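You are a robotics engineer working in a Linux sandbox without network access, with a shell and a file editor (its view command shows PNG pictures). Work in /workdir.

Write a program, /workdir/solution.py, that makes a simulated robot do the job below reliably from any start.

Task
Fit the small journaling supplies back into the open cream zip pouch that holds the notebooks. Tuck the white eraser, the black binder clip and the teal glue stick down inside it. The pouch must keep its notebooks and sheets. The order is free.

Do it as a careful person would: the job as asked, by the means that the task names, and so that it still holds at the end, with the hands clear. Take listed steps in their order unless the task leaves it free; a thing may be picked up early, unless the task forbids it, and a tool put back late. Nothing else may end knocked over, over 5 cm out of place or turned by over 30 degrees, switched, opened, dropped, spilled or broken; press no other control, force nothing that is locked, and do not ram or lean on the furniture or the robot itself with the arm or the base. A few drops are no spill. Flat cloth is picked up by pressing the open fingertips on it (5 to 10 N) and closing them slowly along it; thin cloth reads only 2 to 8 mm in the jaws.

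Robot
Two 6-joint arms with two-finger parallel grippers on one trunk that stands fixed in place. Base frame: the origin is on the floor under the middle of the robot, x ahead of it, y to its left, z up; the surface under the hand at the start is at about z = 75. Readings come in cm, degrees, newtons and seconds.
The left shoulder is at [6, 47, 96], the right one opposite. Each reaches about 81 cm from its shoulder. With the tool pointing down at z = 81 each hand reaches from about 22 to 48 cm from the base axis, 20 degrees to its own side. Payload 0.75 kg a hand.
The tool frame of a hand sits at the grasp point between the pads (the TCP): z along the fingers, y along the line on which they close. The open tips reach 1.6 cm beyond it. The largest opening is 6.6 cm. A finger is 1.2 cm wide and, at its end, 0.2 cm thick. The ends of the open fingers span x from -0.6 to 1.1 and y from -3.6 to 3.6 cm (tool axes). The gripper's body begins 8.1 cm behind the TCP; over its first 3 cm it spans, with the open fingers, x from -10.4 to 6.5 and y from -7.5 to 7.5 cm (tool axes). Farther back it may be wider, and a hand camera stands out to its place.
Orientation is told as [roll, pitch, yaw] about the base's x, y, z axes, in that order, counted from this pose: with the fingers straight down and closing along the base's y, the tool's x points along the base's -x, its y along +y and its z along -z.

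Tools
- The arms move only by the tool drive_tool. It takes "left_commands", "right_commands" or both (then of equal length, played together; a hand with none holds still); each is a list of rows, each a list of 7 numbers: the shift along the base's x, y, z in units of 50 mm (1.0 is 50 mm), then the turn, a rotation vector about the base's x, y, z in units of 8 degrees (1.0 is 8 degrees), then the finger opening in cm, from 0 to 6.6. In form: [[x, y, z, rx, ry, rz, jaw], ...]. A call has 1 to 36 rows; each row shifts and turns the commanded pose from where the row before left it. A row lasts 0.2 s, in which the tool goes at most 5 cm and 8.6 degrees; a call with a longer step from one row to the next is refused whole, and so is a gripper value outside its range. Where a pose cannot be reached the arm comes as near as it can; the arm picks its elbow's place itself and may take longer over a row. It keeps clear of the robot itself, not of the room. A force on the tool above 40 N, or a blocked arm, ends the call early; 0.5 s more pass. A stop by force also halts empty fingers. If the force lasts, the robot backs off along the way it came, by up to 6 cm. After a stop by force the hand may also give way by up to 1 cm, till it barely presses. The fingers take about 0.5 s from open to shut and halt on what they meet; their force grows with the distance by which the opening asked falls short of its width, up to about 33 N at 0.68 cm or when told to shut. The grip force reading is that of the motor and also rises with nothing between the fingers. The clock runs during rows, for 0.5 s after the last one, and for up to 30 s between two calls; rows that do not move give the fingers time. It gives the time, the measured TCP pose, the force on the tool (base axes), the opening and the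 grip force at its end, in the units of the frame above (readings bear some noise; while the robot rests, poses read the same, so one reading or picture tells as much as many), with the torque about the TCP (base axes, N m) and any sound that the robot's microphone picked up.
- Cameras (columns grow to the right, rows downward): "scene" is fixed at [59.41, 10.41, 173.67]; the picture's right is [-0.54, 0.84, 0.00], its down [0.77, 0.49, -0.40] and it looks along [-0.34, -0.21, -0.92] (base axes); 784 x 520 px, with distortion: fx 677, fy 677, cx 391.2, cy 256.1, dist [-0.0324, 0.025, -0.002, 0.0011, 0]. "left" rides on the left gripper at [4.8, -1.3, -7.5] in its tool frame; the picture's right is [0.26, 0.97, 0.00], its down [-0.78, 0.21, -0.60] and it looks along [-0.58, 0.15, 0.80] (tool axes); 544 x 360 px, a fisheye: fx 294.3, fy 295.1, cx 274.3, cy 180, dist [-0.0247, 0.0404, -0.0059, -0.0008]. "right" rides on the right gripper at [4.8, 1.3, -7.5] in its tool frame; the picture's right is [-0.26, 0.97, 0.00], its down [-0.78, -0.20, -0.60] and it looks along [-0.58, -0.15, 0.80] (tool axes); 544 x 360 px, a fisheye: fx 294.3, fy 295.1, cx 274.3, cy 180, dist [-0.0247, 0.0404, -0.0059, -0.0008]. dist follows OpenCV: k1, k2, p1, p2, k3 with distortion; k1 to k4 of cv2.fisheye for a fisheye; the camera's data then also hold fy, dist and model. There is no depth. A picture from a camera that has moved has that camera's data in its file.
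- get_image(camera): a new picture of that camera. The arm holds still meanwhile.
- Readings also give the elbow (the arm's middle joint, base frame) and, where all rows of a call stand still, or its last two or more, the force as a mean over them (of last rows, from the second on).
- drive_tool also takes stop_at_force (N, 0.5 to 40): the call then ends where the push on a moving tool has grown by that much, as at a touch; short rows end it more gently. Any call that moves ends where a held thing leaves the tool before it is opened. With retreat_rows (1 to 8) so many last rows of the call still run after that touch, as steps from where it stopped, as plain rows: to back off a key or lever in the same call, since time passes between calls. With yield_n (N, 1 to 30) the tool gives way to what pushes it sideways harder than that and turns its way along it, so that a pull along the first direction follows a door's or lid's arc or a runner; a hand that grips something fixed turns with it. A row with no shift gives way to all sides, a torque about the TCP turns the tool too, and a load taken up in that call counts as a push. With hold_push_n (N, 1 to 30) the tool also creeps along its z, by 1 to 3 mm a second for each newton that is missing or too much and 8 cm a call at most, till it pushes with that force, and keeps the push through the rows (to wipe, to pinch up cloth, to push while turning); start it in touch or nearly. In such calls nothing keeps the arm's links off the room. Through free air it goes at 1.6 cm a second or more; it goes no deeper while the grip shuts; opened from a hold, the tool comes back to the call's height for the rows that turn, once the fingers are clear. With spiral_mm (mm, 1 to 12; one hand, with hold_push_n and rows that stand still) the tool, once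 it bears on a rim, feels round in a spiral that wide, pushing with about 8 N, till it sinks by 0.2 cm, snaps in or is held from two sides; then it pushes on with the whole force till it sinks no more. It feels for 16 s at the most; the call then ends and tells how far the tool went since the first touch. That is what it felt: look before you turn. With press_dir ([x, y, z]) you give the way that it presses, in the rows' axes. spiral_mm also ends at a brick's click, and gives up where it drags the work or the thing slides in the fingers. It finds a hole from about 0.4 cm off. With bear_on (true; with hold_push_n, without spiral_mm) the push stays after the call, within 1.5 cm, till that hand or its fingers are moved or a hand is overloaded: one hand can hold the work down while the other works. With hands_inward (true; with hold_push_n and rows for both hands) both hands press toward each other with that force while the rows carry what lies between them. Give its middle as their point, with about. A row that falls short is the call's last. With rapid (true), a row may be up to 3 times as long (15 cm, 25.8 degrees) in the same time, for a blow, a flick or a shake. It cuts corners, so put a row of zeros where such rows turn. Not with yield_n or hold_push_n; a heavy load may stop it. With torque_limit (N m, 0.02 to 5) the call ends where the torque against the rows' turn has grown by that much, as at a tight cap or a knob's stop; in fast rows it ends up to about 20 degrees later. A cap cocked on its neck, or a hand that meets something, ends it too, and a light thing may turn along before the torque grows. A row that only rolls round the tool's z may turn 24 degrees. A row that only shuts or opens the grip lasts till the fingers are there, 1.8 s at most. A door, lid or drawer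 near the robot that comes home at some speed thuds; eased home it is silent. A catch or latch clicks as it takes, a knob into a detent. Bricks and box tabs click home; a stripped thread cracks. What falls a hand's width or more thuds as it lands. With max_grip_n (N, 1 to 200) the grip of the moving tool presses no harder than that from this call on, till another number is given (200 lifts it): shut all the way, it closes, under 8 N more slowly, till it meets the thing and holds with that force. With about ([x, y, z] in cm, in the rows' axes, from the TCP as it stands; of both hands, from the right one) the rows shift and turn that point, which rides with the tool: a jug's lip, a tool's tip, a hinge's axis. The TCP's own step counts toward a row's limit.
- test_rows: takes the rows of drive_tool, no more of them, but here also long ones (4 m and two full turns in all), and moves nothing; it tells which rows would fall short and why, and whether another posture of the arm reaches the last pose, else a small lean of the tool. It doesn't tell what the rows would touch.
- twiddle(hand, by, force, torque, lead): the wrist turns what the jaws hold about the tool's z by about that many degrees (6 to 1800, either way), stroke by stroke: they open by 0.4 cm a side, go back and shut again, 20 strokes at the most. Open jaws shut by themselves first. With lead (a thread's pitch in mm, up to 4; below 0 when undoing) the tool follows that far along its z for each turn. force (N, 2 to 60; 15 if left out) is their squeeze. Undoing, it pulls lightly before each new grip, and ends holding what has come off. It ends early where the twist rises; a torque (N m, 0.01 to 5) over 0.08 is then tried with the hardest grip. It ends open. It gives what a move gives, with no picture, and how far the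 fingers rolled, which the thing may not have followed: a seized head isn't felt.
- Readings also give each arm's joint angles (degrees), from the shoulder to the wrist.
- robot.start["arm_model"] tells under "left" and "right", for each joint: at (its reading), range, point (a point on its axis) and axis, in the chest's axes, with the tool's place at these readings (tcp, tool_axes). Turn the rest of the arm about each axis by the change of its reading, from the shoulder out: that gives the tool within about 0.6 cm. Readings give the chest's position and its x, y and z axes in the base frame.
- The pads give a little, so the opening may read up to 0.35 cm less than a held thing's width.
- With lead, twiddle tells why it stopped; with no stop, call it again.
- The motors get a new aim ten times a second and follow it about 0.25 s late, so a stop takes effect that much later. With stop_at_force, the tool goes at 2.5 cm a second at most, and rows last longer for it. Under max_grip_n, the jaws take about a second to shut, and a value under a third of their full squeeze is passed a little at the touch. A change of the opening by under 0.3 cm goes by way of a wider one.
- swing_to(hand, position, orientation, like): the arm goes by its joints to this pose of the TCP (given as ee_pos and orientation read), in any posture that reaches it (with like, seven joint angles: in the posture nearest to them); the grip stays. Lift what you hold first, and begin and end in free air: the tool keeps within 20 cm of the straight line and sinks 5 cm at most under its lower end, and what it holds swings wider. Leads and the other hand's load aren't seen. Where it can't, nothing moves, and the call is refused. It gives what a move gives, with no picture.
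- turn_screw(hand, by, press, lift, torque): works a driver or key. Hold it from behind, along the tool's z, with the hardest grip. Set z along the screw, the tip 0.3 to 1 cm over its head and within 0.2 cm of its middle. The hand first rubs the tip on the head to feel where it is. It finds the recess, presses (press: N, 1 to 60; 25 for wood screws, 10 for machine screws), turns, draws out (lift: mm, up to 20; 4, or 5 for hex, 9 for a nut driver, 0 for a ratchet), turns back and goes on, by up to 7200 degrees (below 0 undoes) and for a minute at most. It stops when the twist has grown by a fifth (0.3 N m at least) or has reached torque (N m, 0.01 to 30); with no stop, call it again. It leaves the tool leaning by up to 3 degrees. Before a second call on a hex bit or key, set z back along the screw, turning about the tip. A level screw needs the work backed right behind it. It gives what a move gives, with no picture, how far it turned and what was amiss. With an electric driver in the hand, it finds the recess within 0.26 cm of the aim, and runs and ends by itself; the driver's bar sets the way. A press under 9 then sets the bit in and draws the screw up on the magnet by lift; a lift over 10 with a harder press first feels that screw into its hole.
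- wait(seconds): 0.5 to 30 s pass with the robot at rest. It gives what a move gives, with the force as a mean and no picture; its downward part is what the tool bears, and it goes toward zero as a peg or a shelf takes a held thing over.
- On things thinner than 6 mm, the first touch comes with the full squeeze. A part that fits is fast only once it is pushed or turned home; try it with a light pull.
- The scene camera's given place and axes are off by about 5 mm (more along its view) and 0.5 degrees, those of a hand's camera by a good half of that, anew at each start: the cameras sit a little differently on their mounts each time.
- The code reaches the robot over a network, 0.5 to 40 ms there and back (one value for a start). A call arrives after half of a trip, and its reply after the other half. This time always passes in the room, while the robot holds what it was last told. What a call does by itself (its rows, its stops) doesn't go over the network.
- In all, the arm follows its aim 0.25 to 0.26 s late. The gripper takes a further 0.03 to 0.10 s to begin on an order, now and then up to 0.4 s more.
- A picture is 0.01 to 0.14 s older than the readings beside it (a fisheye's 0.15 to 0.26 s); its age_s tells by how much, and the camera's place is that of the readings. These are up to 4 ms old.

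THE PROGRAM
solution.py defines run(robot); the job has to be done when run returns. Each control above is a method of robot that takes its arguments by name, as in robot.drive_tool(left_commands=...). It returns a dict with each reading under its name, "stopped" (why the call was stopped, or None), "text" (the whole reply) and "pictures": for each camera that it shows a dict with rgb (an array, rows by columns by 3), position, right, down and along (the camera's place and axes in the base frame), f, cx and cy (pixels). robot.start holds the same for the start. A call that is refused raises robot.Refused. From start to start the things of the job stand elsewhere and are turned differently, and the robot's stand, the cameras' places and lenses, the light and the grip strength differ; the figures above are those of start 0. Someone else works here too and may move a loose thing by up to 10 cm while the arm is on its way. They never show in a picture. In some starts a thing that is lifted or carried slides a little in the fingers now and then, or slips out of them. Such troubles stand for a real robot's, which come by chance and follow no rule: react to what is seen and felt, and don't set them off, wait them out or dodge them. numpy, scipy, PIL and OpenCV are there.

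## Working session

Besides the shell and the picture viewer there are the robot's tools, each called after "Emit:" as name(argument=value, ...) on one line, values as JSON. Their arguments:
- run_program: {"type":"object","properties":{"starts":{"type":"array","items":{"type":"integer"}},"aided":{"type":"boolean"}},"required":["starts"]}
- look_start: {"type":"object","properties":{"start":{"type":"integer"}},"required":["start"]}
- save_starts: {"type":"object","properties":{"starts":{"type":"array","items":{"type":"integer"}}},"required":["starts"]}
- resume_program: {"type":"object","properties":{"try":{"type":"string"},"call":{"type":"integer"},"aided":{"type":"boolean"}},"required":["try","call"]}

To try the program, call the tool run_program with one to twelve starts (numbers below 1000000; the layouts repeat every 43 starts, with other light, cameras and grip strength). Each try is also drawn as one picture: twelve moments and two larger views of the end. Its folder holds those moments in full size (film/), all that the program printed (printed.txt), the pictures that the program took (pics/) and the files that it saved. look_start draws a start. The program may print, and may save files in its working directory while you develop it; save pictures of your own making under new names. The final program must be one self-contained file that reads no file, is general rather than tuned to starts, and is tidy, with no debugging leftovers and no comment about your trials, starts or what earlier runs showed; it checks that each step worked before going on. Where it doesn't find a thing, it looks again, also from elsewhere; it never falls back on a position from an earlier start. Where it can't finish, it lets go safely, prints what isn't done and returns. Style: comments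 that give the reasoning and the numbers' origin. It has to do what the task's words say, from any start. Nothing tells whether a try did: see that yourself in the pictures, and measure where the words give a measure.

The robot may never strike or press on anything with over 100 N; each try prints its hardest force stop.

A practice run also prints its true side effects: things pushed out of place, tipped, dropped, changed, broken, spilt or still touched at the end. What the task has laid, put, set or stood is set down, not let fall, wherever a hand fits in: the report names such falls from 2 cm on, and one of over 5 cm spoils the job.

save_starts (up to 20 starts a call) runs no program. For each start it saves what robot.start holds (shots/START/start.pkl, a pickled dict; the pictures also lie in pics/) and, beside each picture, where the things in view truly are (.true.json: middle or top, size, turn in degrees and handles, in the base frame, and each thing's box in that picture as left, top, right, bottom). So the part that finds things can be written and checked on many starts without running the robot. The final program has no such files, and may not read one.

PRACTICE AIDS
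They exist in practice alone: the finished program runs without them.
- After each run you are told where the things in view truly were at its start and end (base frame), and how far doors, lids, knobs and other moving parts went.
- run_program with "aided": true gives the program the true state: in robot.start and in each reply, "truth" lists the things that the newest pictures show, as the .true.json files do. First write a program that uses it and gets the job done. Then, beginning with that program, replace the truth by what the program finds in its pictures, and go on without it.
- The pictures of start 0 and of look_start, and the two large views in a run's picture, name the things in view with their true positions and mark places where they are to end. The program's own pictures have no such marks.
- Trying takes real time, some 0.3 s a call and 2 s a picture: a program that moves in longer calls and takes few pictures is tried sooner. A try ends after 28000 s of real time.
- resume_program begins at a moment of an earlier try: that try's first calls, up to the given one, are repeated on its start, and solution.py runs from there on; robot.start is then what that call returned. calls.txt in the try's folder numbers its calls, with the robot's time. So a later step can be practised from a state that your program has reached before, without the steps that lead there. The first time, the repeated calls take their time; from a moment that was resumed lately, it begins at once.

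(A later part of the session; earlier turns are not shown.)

Emit:
run_program(starts=[4,8,5,1,15,17,18,19], aided=true)

```text
start 4: the program ran to its end; ended at 739 s after 408 calls; force stops 0; side effects: none; picture: runs/022_start4/film.png
truly, at the start (base frame, cm): glue stick middle [20.8, 18.6, 79.8], turned -147.0 degrees; canvas zip pouch middle [57.1, -5.5, 80.8]; eraser middle [23.3, 6.3, 75.6], turned 97.0 degrees; binder clip middle [42.2, 1.5, 75.8], turned 16.0 degrees; sticker sheet middle [56.3, -8.0, 80.7], its own corners [[50.5, -7.3, 75.1], [62.0, -8.9, 75.1], [62.1, -8.5, 86.2], [50.6, -7.0, 86.2]], 10% lying open; sticker sheet middle [56.3, -7.8, 80.5], its own corners [[50.2, -7.1, 75.1], [62.3, -8.7, 75.1], [62.4, -8.5, 85.9], [50.3, -6.9, 85.9]], 10% lying open; kraft card middle [56.6, -8.2, 80.7], its own corners [[52.2, -7.8, 75.1], [61.1, -8.9, 75.1], [61.1, -8.5, 86.3], [52.2, -7.4, 86.3]], 12% lying open; grey notebook middle [57.0, -7.0, 80.2], turned 83.0 degrees; grey notebook cover middle [57.1, -6.2, 80.3], turned to -0.0 degrees (shut 0.0, open 180.0); yellow notebook middle [57.7, -5.6, 80.8], turned 82.0 degrees; yellow notebook cover middle [57.8, -4.9, 80.7], turned to 0.0 degrees (shut 0.0, open 180.0); white memo book middle [57.9, -4.0, 80.3], turned -90.0 degrees; white memo book cover middle [58.0, -3.3, 80.4], turned to -0.0 degrees (shut 0.0, open 180.0); black sticker album middle [57.9, -3.1, 79.9], turned -97.0 degrees; black sticker album cover middle [57.9, -2.8, 80.0], turned to -0.0 degrees (shut 0.0, open 180.0); pen middle [46.0, -32.1, 76.0], turned -142.0 degrees
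truly, at the end (base frame, cm): glue stick middle [49.1, -4.7, 80.9], turned -18.0 degrees; canvas zip pouch middle [57.3, -5.7, 80.6]; eraser middle [18.8, 6.6, 75.6], turned 72.0 degrees; binder clip middle [53.6, -7.6, 85.2], turned 25.0 degrees
truly, parts that move: grey notebook cover turns from 0 (shut) to 180 (open) degrees: -0 at the start, -0 to -0 on the way, -0 at the end; yellow notebook cover turns from 0 (shut) to 180 (open) degrees: 0 at the start, 0 to 0 on the way, -0 at the end; white memo book cover turns from 0 (shut) to 180 (open) degrees: -0 at the start, -0 to -0 on the way, -0 at the end; black sticker album cover turns from 0 (shut) to 180 (open) degrees: -0 at the start, -0 to -0 on the way, -0 at the end; zip pull turns from 0 (shut) to 25 (open) degrees: -5.5 at the start, -6.8 to 25 on the way, 25 at the end; key ring turns from 0 (shut) to 120 (open) degrees: -3.5 at the start, -23.5 to -0.4 on the way, -23.3 at the end; pink sticker book cover turns from 0 (shut) to 180 (open) degrees: -0 at the start, -0 to -0 on the way, -0 at the end; lobster clasp turns from 0 (shut) to 110 (open) degrees: -16.8 at the start, -16.8 to -16.8 on the way, -16.8 at the end
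eraser: the grip is not sound
eraser: the grip is not sound
eraser: it is not to be seen
eraser: it is not to be seen
eraser: it is not to be seen
eraser: it is not to be seen
Not in the pouch: eraser.

start 8: the program ran to its end; ended at 396 s after 291 calls; force stops 0; side effects: none; picture: runs/022_start8/film.png
truly, at the start (base frame, cm): glue stick middle [33.9, 27.0, 79.8], turned 112.0 degrees; canvas zip pouch middle [62.1, -0.5, 80.8]; eraser middle [27.1, 2.6, 75.6], turned -158.0 degrees; binder clip middle [29.1, -14.8, 75.8], turned -37.0 degrees; pen middle [51.0, -27.1, 76.0], turned -142.0 degrees; pink sticker book cover middle [54.4, -23.4, 75.5], turned to -0.0 degrees (shut 0.0, open 180.0); pink sticker book middle [54.3, -23.3, 75.2], turned -45.0 degrees; mesh pen pouch middle [53.2, -28.5, 76.5]; brush pen middle [53.7, -27.7, 76.1], turned 43.0 degrees; sticker sheet middle [61.3, -3.0, 80.7], its own corners [[55.5, -2.3, 75.1], [67.0, -3.9, 75.1], [67.1, -3.5, 86.2], [55.6, -2.0, 86.2]], 10% lying open; sticker sheet middle [61.3, -2.8, 80.5], its own corners [[55.2, -2.1, 75.1], [67.3, -3.7, 75.1], [67.4, -3.5, 85.9], [55.3, -1.9, 85.9]], 10% lying open; kraft card middle [61.6, -3.2, 80.7], its own corners [[57.2, -2.8, 75.1], [66.1, -3.9, 75.1], [66.1, -3.5, 86.3], [57.2, -2.4, 86.3]], 12% lying open; highlighter middle [55.9, -28.7, 76.5], turned 43.0 degrees; grey notebook middle [62.0, -2.0, 80.2], turned 83.0 degrees; grey notebook cover middle [62.2, -1.2, 80.3], turned to -0.0 degrees (shut 0.0, open 180.0); yellow notebook middle [62.7, -0.6, 80.8], turned 82.0 degrees
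truly, at the end (base frame, cm): glue stick middle [54.6, 0.3, 80.6], turned 1.0 degrees; canvas zip pouch middle [62.7, -0.9, 80.6]; eraser middle [63.5, -4.0, 78.5], turned -106.0 degrees; binder clip middle [57.9, -3.5, 84.7], turned 171.0 degrees
truly, parts that move: pink sticker book cover turns from 0 (shut) to 180 (open) degrees: -0 at the start, -0 to -0 on the way, -0 at the end; grey notebook cover turns from 0 (shut) to 180 (open) degrees: -0 at the start, -0 to -0 on the way, -0 at the end; white memo book cover turns from 0 (shut) to 180 (open) degrees: -0 at the start, -0 to -0 on the way, -0 at the end; yellow notebook cover turns from 0 (shut) to 180 (open) degrees: 0 at the start, 0 to 0 on the way, -0 at the end; zip pull turns from 0 (shut) to 25 (open) degrees: -5.5 at the start, -6.6 to 25 on the way, 25 at the end; key ring turns from 0 (shut) to 120 (open) degrees: -3.5 at the start, -25.3 to -2.6 on the way, -25.3 at the end; black sticker album cover turns from 0 (shut) to 180 (open) degrees: -0 at the start, -0 to -0 on the way, -0 at the end; acrylic charm turns from 0 (shut) to 120 (open) degrees: -75.5 at the start, -79.9 to -75.5 on the way, -79.9 at the end
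eraser: it slipped out of the fingers
All three are in the pouch.

start 5: the program ran to its end; ended at 304 s after 240 calls; force stops 0; side effects: none; picture: runs/022_start5/film.png
truly, at the start (base frame, cm): glue stick middle [44.6, 7.0, 79.8], turned -7.0 degrees; canvas zip pouch middle [67.1, -15.5, 80.8]; eraser middle [40.4, -6.0, 75.6], turned 68.0 degrees; binder clip middle [25.3, -25.8, 75.8], turned 146.0 degrees; sticker sheet middle [66.3, -18.0, 80.7], its own corners [[60.5, -17.3, 75.1], [72.0, -18.9, 75.1], [72.1, -18.5, 86.2], [60.6, -17.0, 86.2]], 10% lying open; sticker sheet middle [66.3, -17.8, 80.5], its own corners [[60.2, -17.1, 75.1], [72.3, -18.7, 75.1], [72.4, -18.5, 85.9], [60.3, -16.9, 85.9]], 10% lying open; kraft card middle [66.6, -18.2, 80.7], its own corners [[62.2, -17.8, 75.1], [71.1, -18.9, 75.1], [71.1, -18.5, 86.3], [62.2, -17.4, 86.3]], 12% lying open; grey notebook middle [67.0, -17.0, 80.2], turned 83.0 degrees; grey notebook cover middle [67.1, -16.2, 80.3], turned to -0.0 degrees (shut 0.0, open 180.0); yellow notebook middle [67.7, -15.6, 80.8], turned 82.0 degrees; yellow notebook cover middle [67.8, -14.9, 80.7], turned to 0.0 degrees (shut 0.0, open 180.0); white memo book middle [67.9, -14.0, 80.3], turned -90.0 degrees; white memo book cover middle [68.0, -13.3, 80.4], turned to -0.0 degrees (shut 0.0, open 180.0); pen middle [56.0, -42.1, 76.0], turned -142.0 degrees; black sticker album middle [67.9, -13.1, 79.9], turned -97.0 degrees; black sticker album cover middle [67.9, -12.8, 80.0], turned to -0.0 degrees (shut 0.0, open 180.0)
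truly, at the end (base frame, cm): glue stick middle [58.8, -14.7, 80.9], turned 35.0 degrees; canvas zip pouch middle [66.9, -15.8, 80.6]; eraser middle [67.2, -18.3, 79.0], turned 173.0 degrees; binder clip middle [64.0, -19.0, 80.2], turned 165.0 degrees
truly, parts that move: grey notebook cover turns from 0 (shut) to 180 (open) degrees: -0 at the start, -0 to -0 on the way, -0 at the end; yellow notebook cover turns from 0 (shut) to 180 (open) degrees: 0 at the start, 0 to 0.2 on the way, -0 at the end; white memo book cover turns from 0 (shut) to 180 (open) degrees: -0 at the start, -0 to -0 on the way, -0 at the end; black sticker album cover turns from 0 (shut) to 180 (open) degrees: -0 at the start, -0 to -0 on the way, -0 at the end; zip pull turns from 0 (shut) to 25 (open) degrees: -5.5 at the start, -5.5 to 25 on the way, 24.9 at the end; lobster clasp turns from 0 (shut) to 110 (open) degrees: -1.4 at the start, -15.7 to -1.4 on the way, -12.3 at the end; key ring turns from 0 (shut) to 120 (open) degrees: -3.5 at the start, -25.4 to -3.3 on the way, -25 at the end; chain link turns from 0 (shut) to 110 (open) degrees: 0.3 at the start, -27.6 to 0.3 on the way, -27.6 at the end
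All three are in the pouch.

start 1: the program ran to its end; ended at 831 s after 483 calls; force stops 0; side effects: none; picture: runs/022_start1/film.png
truly, at the start (base frame, cm): glue stick middle [31.9, 11.5, 79.8], turned -37.0 degrees; canvas zip pouch middle [67.1, -5.5, 80.8]; eraser middle [22.1, 4.1, 75.6], turned -95.0 degrees; binder clip middle [39.3, -12.8, 75.8], turned 17.0 degrees; pen middle [56.0, -32.1, 76.0], turned -142.0 degrees
truly, at the end (base frame, cm): glue stick middle [59.0, -4.5, 81.0], turned -65.0 degrees; canvas zip pouch middle [67.1, -5.7, 80.6]; binder clip middle [63.3, -8.5, 84.1], turned 175.0 degrees
truly, parts that move: white memo book cover turns from 0 (shut) to 180 (open) degrees: -0 at the start, -0 to -0 on the way, -0 at the end; yellow notebook cover turns from 0 (shut) to 180 (open) degrees: 0 at the start, 0 to 0.1 on the way, -0 at the end; grey notebook cover turns from 0 (shut) to 180 (open) degrees: -0 at the start, -0 to -0 on the way, -0 at the end; zip pull turns from 0 (shut) to 25 (open) degrees: -5.5 at the start, -5.5 to 25 on the way, 25 at the end; lobster clasp turns from 0 (shut) to 110 (open) degrees: -1.4 at the start, -27.5 to -1.4 on the way, -17.7 at the end; key ring turns from 0 (shut) to 120 (open) degrees: -3.5 at the start, -34 to -3.5 on the way, -26.1 at the end; black sticker album cover turns from 0 (shut) to 180 (open) degrees: -0 at the start, -0 to -0 on the way, -0 at the end; pink sticker book cover turns from 0 (shut) to 180 (open) degrees: -0 at the start, -0 to -0 on the way, -0 at the end
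binder clip: it went down outside the pouch
binder clip: it is not to be seen
binder clip: it is not to be seen
binder clip: it is not to be seen
binder clip: it is not to be seen
Not in the pouch: binder clip.

start 15: the program ran to its end; ended at 602 s after 295 calls; force stops 0; side effects: yellow notebook was pushed out of place; grey notebook was pushed out of place; pouch slider was pushed out of place; memo book was pushed out of place; sticker album was pushed out of place; pouch was pushed out of place; picture: runs/022_start15/film.png
truly, at the start (base frame, cm): glue stick middle [48.4, 8.3, 79.8], turned -70.0 degrees; canvas zip pouch middle [62.1, -0.5, 80.8]; eraser middle [34.3, -6.3, 75.6], turned -84.0 degrees; binder clip middle [37.8, -26.5, 75.8], turned 29.0 degrees; pen middle [51.0, -27.1, 76.0], turned -142.0 degrees; mesh pen pouch middle [53.2, -28.5, 76.5]; brush pen middle [53.7, -27.7, 76.1], turned 43.0 degrees; highlighter middle [55.9, -28.7, 76.5], turned 43.0 degrees; pink sticker book cover middle [54.4, -23.4, 75.5], turned to -0.0 degrees (shut 0.0, open 180.0); pen middle [56.2, -31.0, 76.1], turned -137.0 degrees; pink sticker book middle [54.3, -23.3, 75.2], turned -45.0 degrees; page flag dispenser middle [59.4, -28.3, 75.3], turned -45.0 degrees; correction tape middle [62.9, -30.1, 75.8], turned -137.0 degrees; sticker sheet middle [61.3, -3.0, 80.7], its own corners [[55.5, -2.3, 75.1], [67.0, -3.9, 75.1], [67.1, -3.5, 86.2], [55.6, -2.0, 86.2]], 10% lying open; kraft card middle [61.6, -3.2, 80.7], its own corners [[57.2, -2.8, 75.1], [66.1, -3.9, 75.1], [66.1, -3.5, 86.3], [57.2, -2.4, 86.3]], 12% lying open; sticker sheet middle [61.3, -2.8, 80.5], its own corners [[55.2, -2.1, 75.1], [67.3, -3.7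, 75.1], [67.4, -3.5, 85.9], [55.3, -1.9, 85.9]], 10% lying open
truly, at the end (base frame, cm): glue stick middle [60.7, 25.2, 76.3], turned -138.0 degrees; canvas zip pouch middle [36.1, 15.3, 77.8]; eraser middle [64.4, 29.3, 75.6], turned 157.0 degrees; binder clip middle [37.8, -26.5, 75.8], turned 29.0 degrees; key ring middle [25.1, 17.5, 78.2], turned to 16.4 degrees (shut 0.0, open 120.0); zip pull middle [24.5, 16.2, 77.9], turned to 25.0 degrees (shut 0.0, open 25.0); acrylic charm middle [22.1, 17.9, 75.5], turned to 119.9 degrees (shut 0.0, open 120.0); lobster clasp middle [24.9, 19.0, 77.0], turned to 72.0 degrees (shut 0.0, open 110.0)
truly, parts that move: pink sticker book cover turns from 0 (shut) to 180 (open) degrees: -0 at the start, -0 to -0 on the way, -0 at the end; grey notebook cover turns from 0 (shut) to 180 (open) degrees: -0 at the start, -0 to 0.3 on the way, -0 at the end; yellow notebook cover turns from 0 (shut) to 180 (open) degrees: 0 at the start, 0 to 0 on the way, -0 at the end; white memo book cover turns from 0 (shut) to 180 (open) degrees: -0 at the start, -0 to -0 on the way, -0 at the end; black sticker album cover turns from 0 (shut) to 180 (open) degrees: -0 at the start, -0 to 1.1 on the way, 0.6 at the end; zip pull turns from 0 (shut) to 25 (open) degrees: -5.5 at the start, -5.5 to 25 on the way, 25 at the end; key ring turns from 0 (shut) to 120 (open) degrees: -3.5 at the start, -27.4 to 28.9 on the way, 16.4 at the end; lobster clasp turns from 0 (shut) to 110 (open) degrees: -5.7 at the start, -7 to 94.3 on the way, 72 at the end
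eraser: the pouch is not to be seen
eraser: the pouch is not to be seen
binder clip: the pouch is not to be seen
binder clip: the pouch is not to be seen
eraser: the pouch is not to be seen
eraser: the pouch is not to be seen
binder clip: the pouch is not to be seen
binder clip: the pouch is not to be seen
Not in the pouch: eraser, binder clip.

start 17: the program ran to its end; ended at 542 s after 360 calls; force stops 0; side effects: none; picture: runs/022_start17/film.png
truly, at the start (base frame, cm): glue stick middle [39.7, 17.1, 79.8], turned -39.0 degrees; canvas zip pouch middle [62.1, -0.5, 80.8]; eraser middle [37.2, -2.1, 75.6], turned 135.0 degrees; binder clip middle [22.8, -21.2, 75.8], turned -75.0 degrees; pen middle [51.0, -27.1, 76.0], turned -142.0 degrees; pink sticker book cover middle [54.4, -23.4, 75.5], turned to -0.0 degrees (shut 0.0, open 180.0); pink sticker book middle [54.3, -23.3, 75.2], turned -45.0 degrees; sticker sheet middle [61.3, -3.0, 80.7], its own corners [[55.5, -2.3, 75.1], [67.0, -3.9, 75.1], [67.1, -3.5, 86.2], [55.6, -2.0, 86.2]], 10% lying open; sticker sheet middle [61.3, -2.8, 80.5], its own corners [[55.2, -2.1, 75.1], [67.3, -3.7, 75.1], [67.4, -3.5, 85.9], [55.3, -1.9, 85.9]], 10% lying open; mesh pen pouch middle [53.2, -28.5, 76.5]; kraft card middle [61.6, -3.2, 80.7], its own corners [[57.2, -2.8, 75.1], [66.1, -3.9, 75.1], [66.1, -3.5, 86.3], [57.2, -2.4, 86.3]], 12% lying open; brush pen middle [53.7, -27.7, 76.1], turned 43.0 degrees; grey notebook middle [62.0, -2.0, 80.2], turned 83.0 degrees; grey notebook cover middle [62.2, -1.2, 80.3], turned to -0.0 degrees (shut 0.0, open 180.0); white memo book cover middle [63.0, 1.7, 80.4], turned to -0.0 degrees (shut 0.0, open 180.0); yellow notebook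 cover middle [62.8, 0.1, 80.7], turned to 0.0 degrees (shut 0.0, open 180.0)
truly, at the end (base frame, cm): glue stick middle [54.0, 0.3, 80.7], turned -100.0 degrees; canvas zip pouch middle [62.1, -0.9, 80.6]; eraser middle [63.3, -3.7, 79.5], turned 173.0 degrees; binder clip middle [57.9, -3.9, 79.1], turned 161.0 degrees
truly, parts that move: pink sticker book cover turns from 0 (shut) to 180 (open) degrees: -0 at the start, -0 to -0 on the way, -0 at the end; grey notebook cover turns from 0 (shut) to 180 (open) degrees: -0 at the start, -0 to -0 on the way, -0 at the end; white memo book cover turns from 0 (shut) to 180 (open) degrees: -0 at the start, -0 to -0 on the way, -0 at the end; yellow notebook cover turns from 0 (shut) to 180 (open) degrees: 0 at the start, 0 to 0 on the way, -0 at the end; black sticker album cover turns from 0 (shut) to 180 (open) degrees: -0 at the start, -0 to -0 on the way, -0 at the end; zip pull turns from 0 (shut) to 25 (open) degrees: -5.5 at the start, -7.3 to 25 on the way, 24.6 at the end; key ring turns from 0 (shut) to 120 (open) degrees: -3.5 at the start, -25.5 to -2.2 on the way, -20.4 at the end; lobster clasp turns from 0 (shut) to 110 (open) degrees: -15.9 at the start, -18.6 to -14.2 on the way, -14.4 at the end
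eraser: it is no longer where it was
binder clip: it is not to be seen
binder clip: the notebooks are not to be felt
All three are in the pouch.

start 18: the program ran to its end; ended at 777 s after 334 calls; force stops 0; side effects: yellow notebook was pushed out of place; sticker album was pushed out of place; grey notebook was pushed out of place; memo book was pushed out of place; pouch was pushed out of place; sticker sheet was pushed out of place; picture: runs/022_start18/film.png
truly, at the start (base frame, cm): glue stick middle [51.7, 25.0, 79.8], turned 134.0 degrees; canvas zip pouch middle [62.1, -0.5, 80.8]; eraser middle [27.0, 17.4, 75.6], turned -27.0 degrees; binder clip middle [36.7, -15.1, 75.8], turned -159.0 degrees; sticker sheet middle [61.3, -3.0, 80.7], its own corners [[55.5, -2.3, 75.1], [67.0, -3.9, 75.1], [67.1, -3.5, 86.2], [55.6, -2.0, 86.2]], 10% lying open; sticker sheet middle [61.3, -2.8, 80.5], its own corners [[55.2, -2.1, 75.1], [67.3, -3.7, 75.1], [67.4, -3.5, 85.9], [55.3, -1.9, 85.9]], 10% lying open; pen middle [51.0, -27.1, 76.0], turned -142.0 degrees; kraft card middle [61.6, -3.2, 80.7], its own corners [[57.2, -2.8, 75.1], [66.1, -3.9, 75.1], [66.1, -3.5, 86.3], [57.2, -2.4, 86.3]], 12% lying open; grey notebook middle [62.0, -2.0, 80.2], turned 83.0 degrees; pink sticker book cover middle [54.4, -23.4, 75.5], turned to -0.0 degrees (shut 0.0, open 180.0); white memo book cover middle [63.0, 1.7, 80.4], turned to -0.0 degrees (shut 0.0, open 180.0); pink sticker book middle [54.3, -23.3, 75.2], turned -45.0 degrees; grey notebook cover middle [62.2, -1.2, 80.3], turned to -0.0 degrees (shut 0.0, open 180.0); black sticker album cover middle [62.9, 2.2, 80.0], turned to -0.0 degrees (shut 0.0, open 180.0); black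 sticker album middle [62.9, 1.9, 79.9], turned -97.0 degrees; white memo book middle [62.9, 1.0, 80.3], turned -90.0 degrees
truly, at the end (base frame, cm): glue stick middle [40.8, 23.8, 79.8], turned 139.0 degrees; canvas zip pouch middle [51.4, 19.1, 77.8]; eraser middle [27.0, 17.4, 75.6], turned -27.0 degrees; binder clip middle [37.0, -15.0, 75.8], turned -159.0 degrees
truly, parts that move: pink sticker book cover turns from 0 (shut) to 180 (open) degrees: -0 at the start, -0 to -0 on the way, -0 at the end; white memo book cover turns from 0 (shut) to 180 (open) degrees: -0 at the start, -0 to -0 on the way, -0 at the end; grey notebook cover turns from 0 (shut) to 180 (open) degrees: -0 at the start, -0 to -0 on the way, -0 at the end; black sticker album cover turns from 0 (shut) to 180 (open) degrees: -0 at the start, -0 to 1.1 on the way, 0.5 at the end; yellow notebook cover turns from 0 (shut) to 180 (open) degrees: 0 at the start, 0 to 0 on the way, -0 at the end; zip pull turns from 0 (shut) to 25 (open) degrees: -5.5 at the start, -5.5 to 25 on the way, 23.1 at the end; key ring turns from 0 (shut) to 120 (open) degrees: -3.5 at the start, -12.8 to 23.7 on the way, 21.8 at the end; lobster clasp turns from 0 (shut) to 110 (open) degrees: 59.1 at the start, 55.3 to 70.5 on the way, 67.7 at the end
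glue stick: the notebooks are not to be felt
glue stick: the pouch is not to be seen
glue stick: the pouch is not to be seen
eraser: the pouch is not to be seen
eraser: the pouch is not to be seen
binder clip: the pouch is not to be seen
binder clip: the pouch is not to be seen
glue stick: the pouch is not to be seen
glue stick: the pouch is not to be seen
eraser: the pouch is not to be seen
eraser: the pouch is not to be seen
binder clip: the pouch is not to be seen
binder clip: the pouch is not to be seen
Not in the pouch: glue stick, eraser, binder clip.

start 19: the program ran to its end; ended at 872 s after 501 calls; force stops 0; side effects: none; picture: runs/022_start19/film.png
truly, at the start (base frame, cm): glue stick middle [46.4, 13.8, 79.8], turned -53.0 degrees; canvas zip pouch middle [62.1, 4.5, 80.8]; eraser middle [35.0, 5.4, 75.6], turned -125.0 degrees; binder clip middle [24.5, 1.0, 75.8], turned -47.0 degrees; pen middle [51.0, -22.1, 76.0], turned -142.0 degrees; white memo book cover middle [63.0, 6.7, 80.4], turned to -0.0 degrees (shut 0.0, open 180.0); black sticker album cover middle [62.9, 7.2, 80.0], turned to -0.0 degrees (shut 0.0, open 180.0); black sticker album middle [62.9, 7.0, 79.9], turned -97.0 degrees; white memo book middle [62.9, 6.1, 80.3], turned -90.0 degrees; yellow notebook cover middle [62.8, 5.1, 80.7], turned to 0.0 degrees (shut 0.0, open 180.0); grey notebook cover middle [62.2, 3.8, 80.3], turned to -0.0 degrees (shut 0.0, open 180.0); yellow notebook middle [62.7, 4.4, 80.8], turned 82.0 degrees; sticker sheet middle [61.3, 2.1, 80.7], its own corners [[55.5, 2.7, 75.1], [67.0, 1.1, 75.1], [67.1, 1.5, 86.2], [55.6, 3.0, 86.2]], 10% lying open; sticker sheet middle [61.3, 2.2, 80.5], its own corners [[55.2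, 2.9, 75.1], [67.3, 1.3, 75.1], [67.4, 1.5, 85.9], [55.3, 3.1, 85.9]], 10% lying open; grey notebook middle [62.0, 3.0, 80.2], turned 83.0 degrees; kraft card middle [61.6, 1.8, 80.7], its own corners [[57.2, 2.2, 75.1], [66.1, 1.1, 75.1], [66.1, 1.5, 86.3], [57.2, 2.6, 86.3]], 12% lying open
truly, at the end (base frame, cm): glue stick middle [53.8, 5.2, 81.1], turned -108.0 degrees; canvas zip pouch middle [62.0, 4.3, 80.7]; eraser middle [55.9, -1.0, 75.6], turned 170.0 degrees; binder clip middle [58.3, 2.1, 77.6], turned -7.0 degrees
truly, parts that move: white memo book cover turns from 0 (shut) to 180 (open) degrees: -0 at the start, -0 to -0 on the way, -0 at the end; black sticker album cover turns from 0 (shut) to 180 (open) degrees: -0 at the start, -0 to -0 on the way, -0 at the end; yellow notebook cover turns from 0 (shut) to 180 (open) degrees: 0 at the start, 0 to 0 on the way, -0 at the end; grey notebook cover turns from 0 (shut) to 180 (open) degrees: -0 at the start, -0 to -0 on the way, -0 at the end; pink sticker book cover turns from 0 (shut) to 180 (open) degrees: -0 at the start, -0 to -0 on the way, -0 at the end; zip pull turns from 0 (shut) to 25 (open) degrees: -5.5 at the start, -8.3 to 25 on the way, 25 at the end; key ring turns from 0 (shut) to 120 (open) degrees: -3.5 at the start, -24.6 to -2.5 on the way, -23.9 at the end; lobster clasp turns from 0 (shut) to 110 (open) degrees: -13.8 at the start, -14.1 to -13.8 on the way, -14 at the end
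eraser: it is no longer where it was
eraser: it went down outside the pouch
eraser: it is not to be seen
eraser: it is not to be seen
eraser: no hand can get at it
eraser: no hand can get at it
Not in the pouch: eraser.
```

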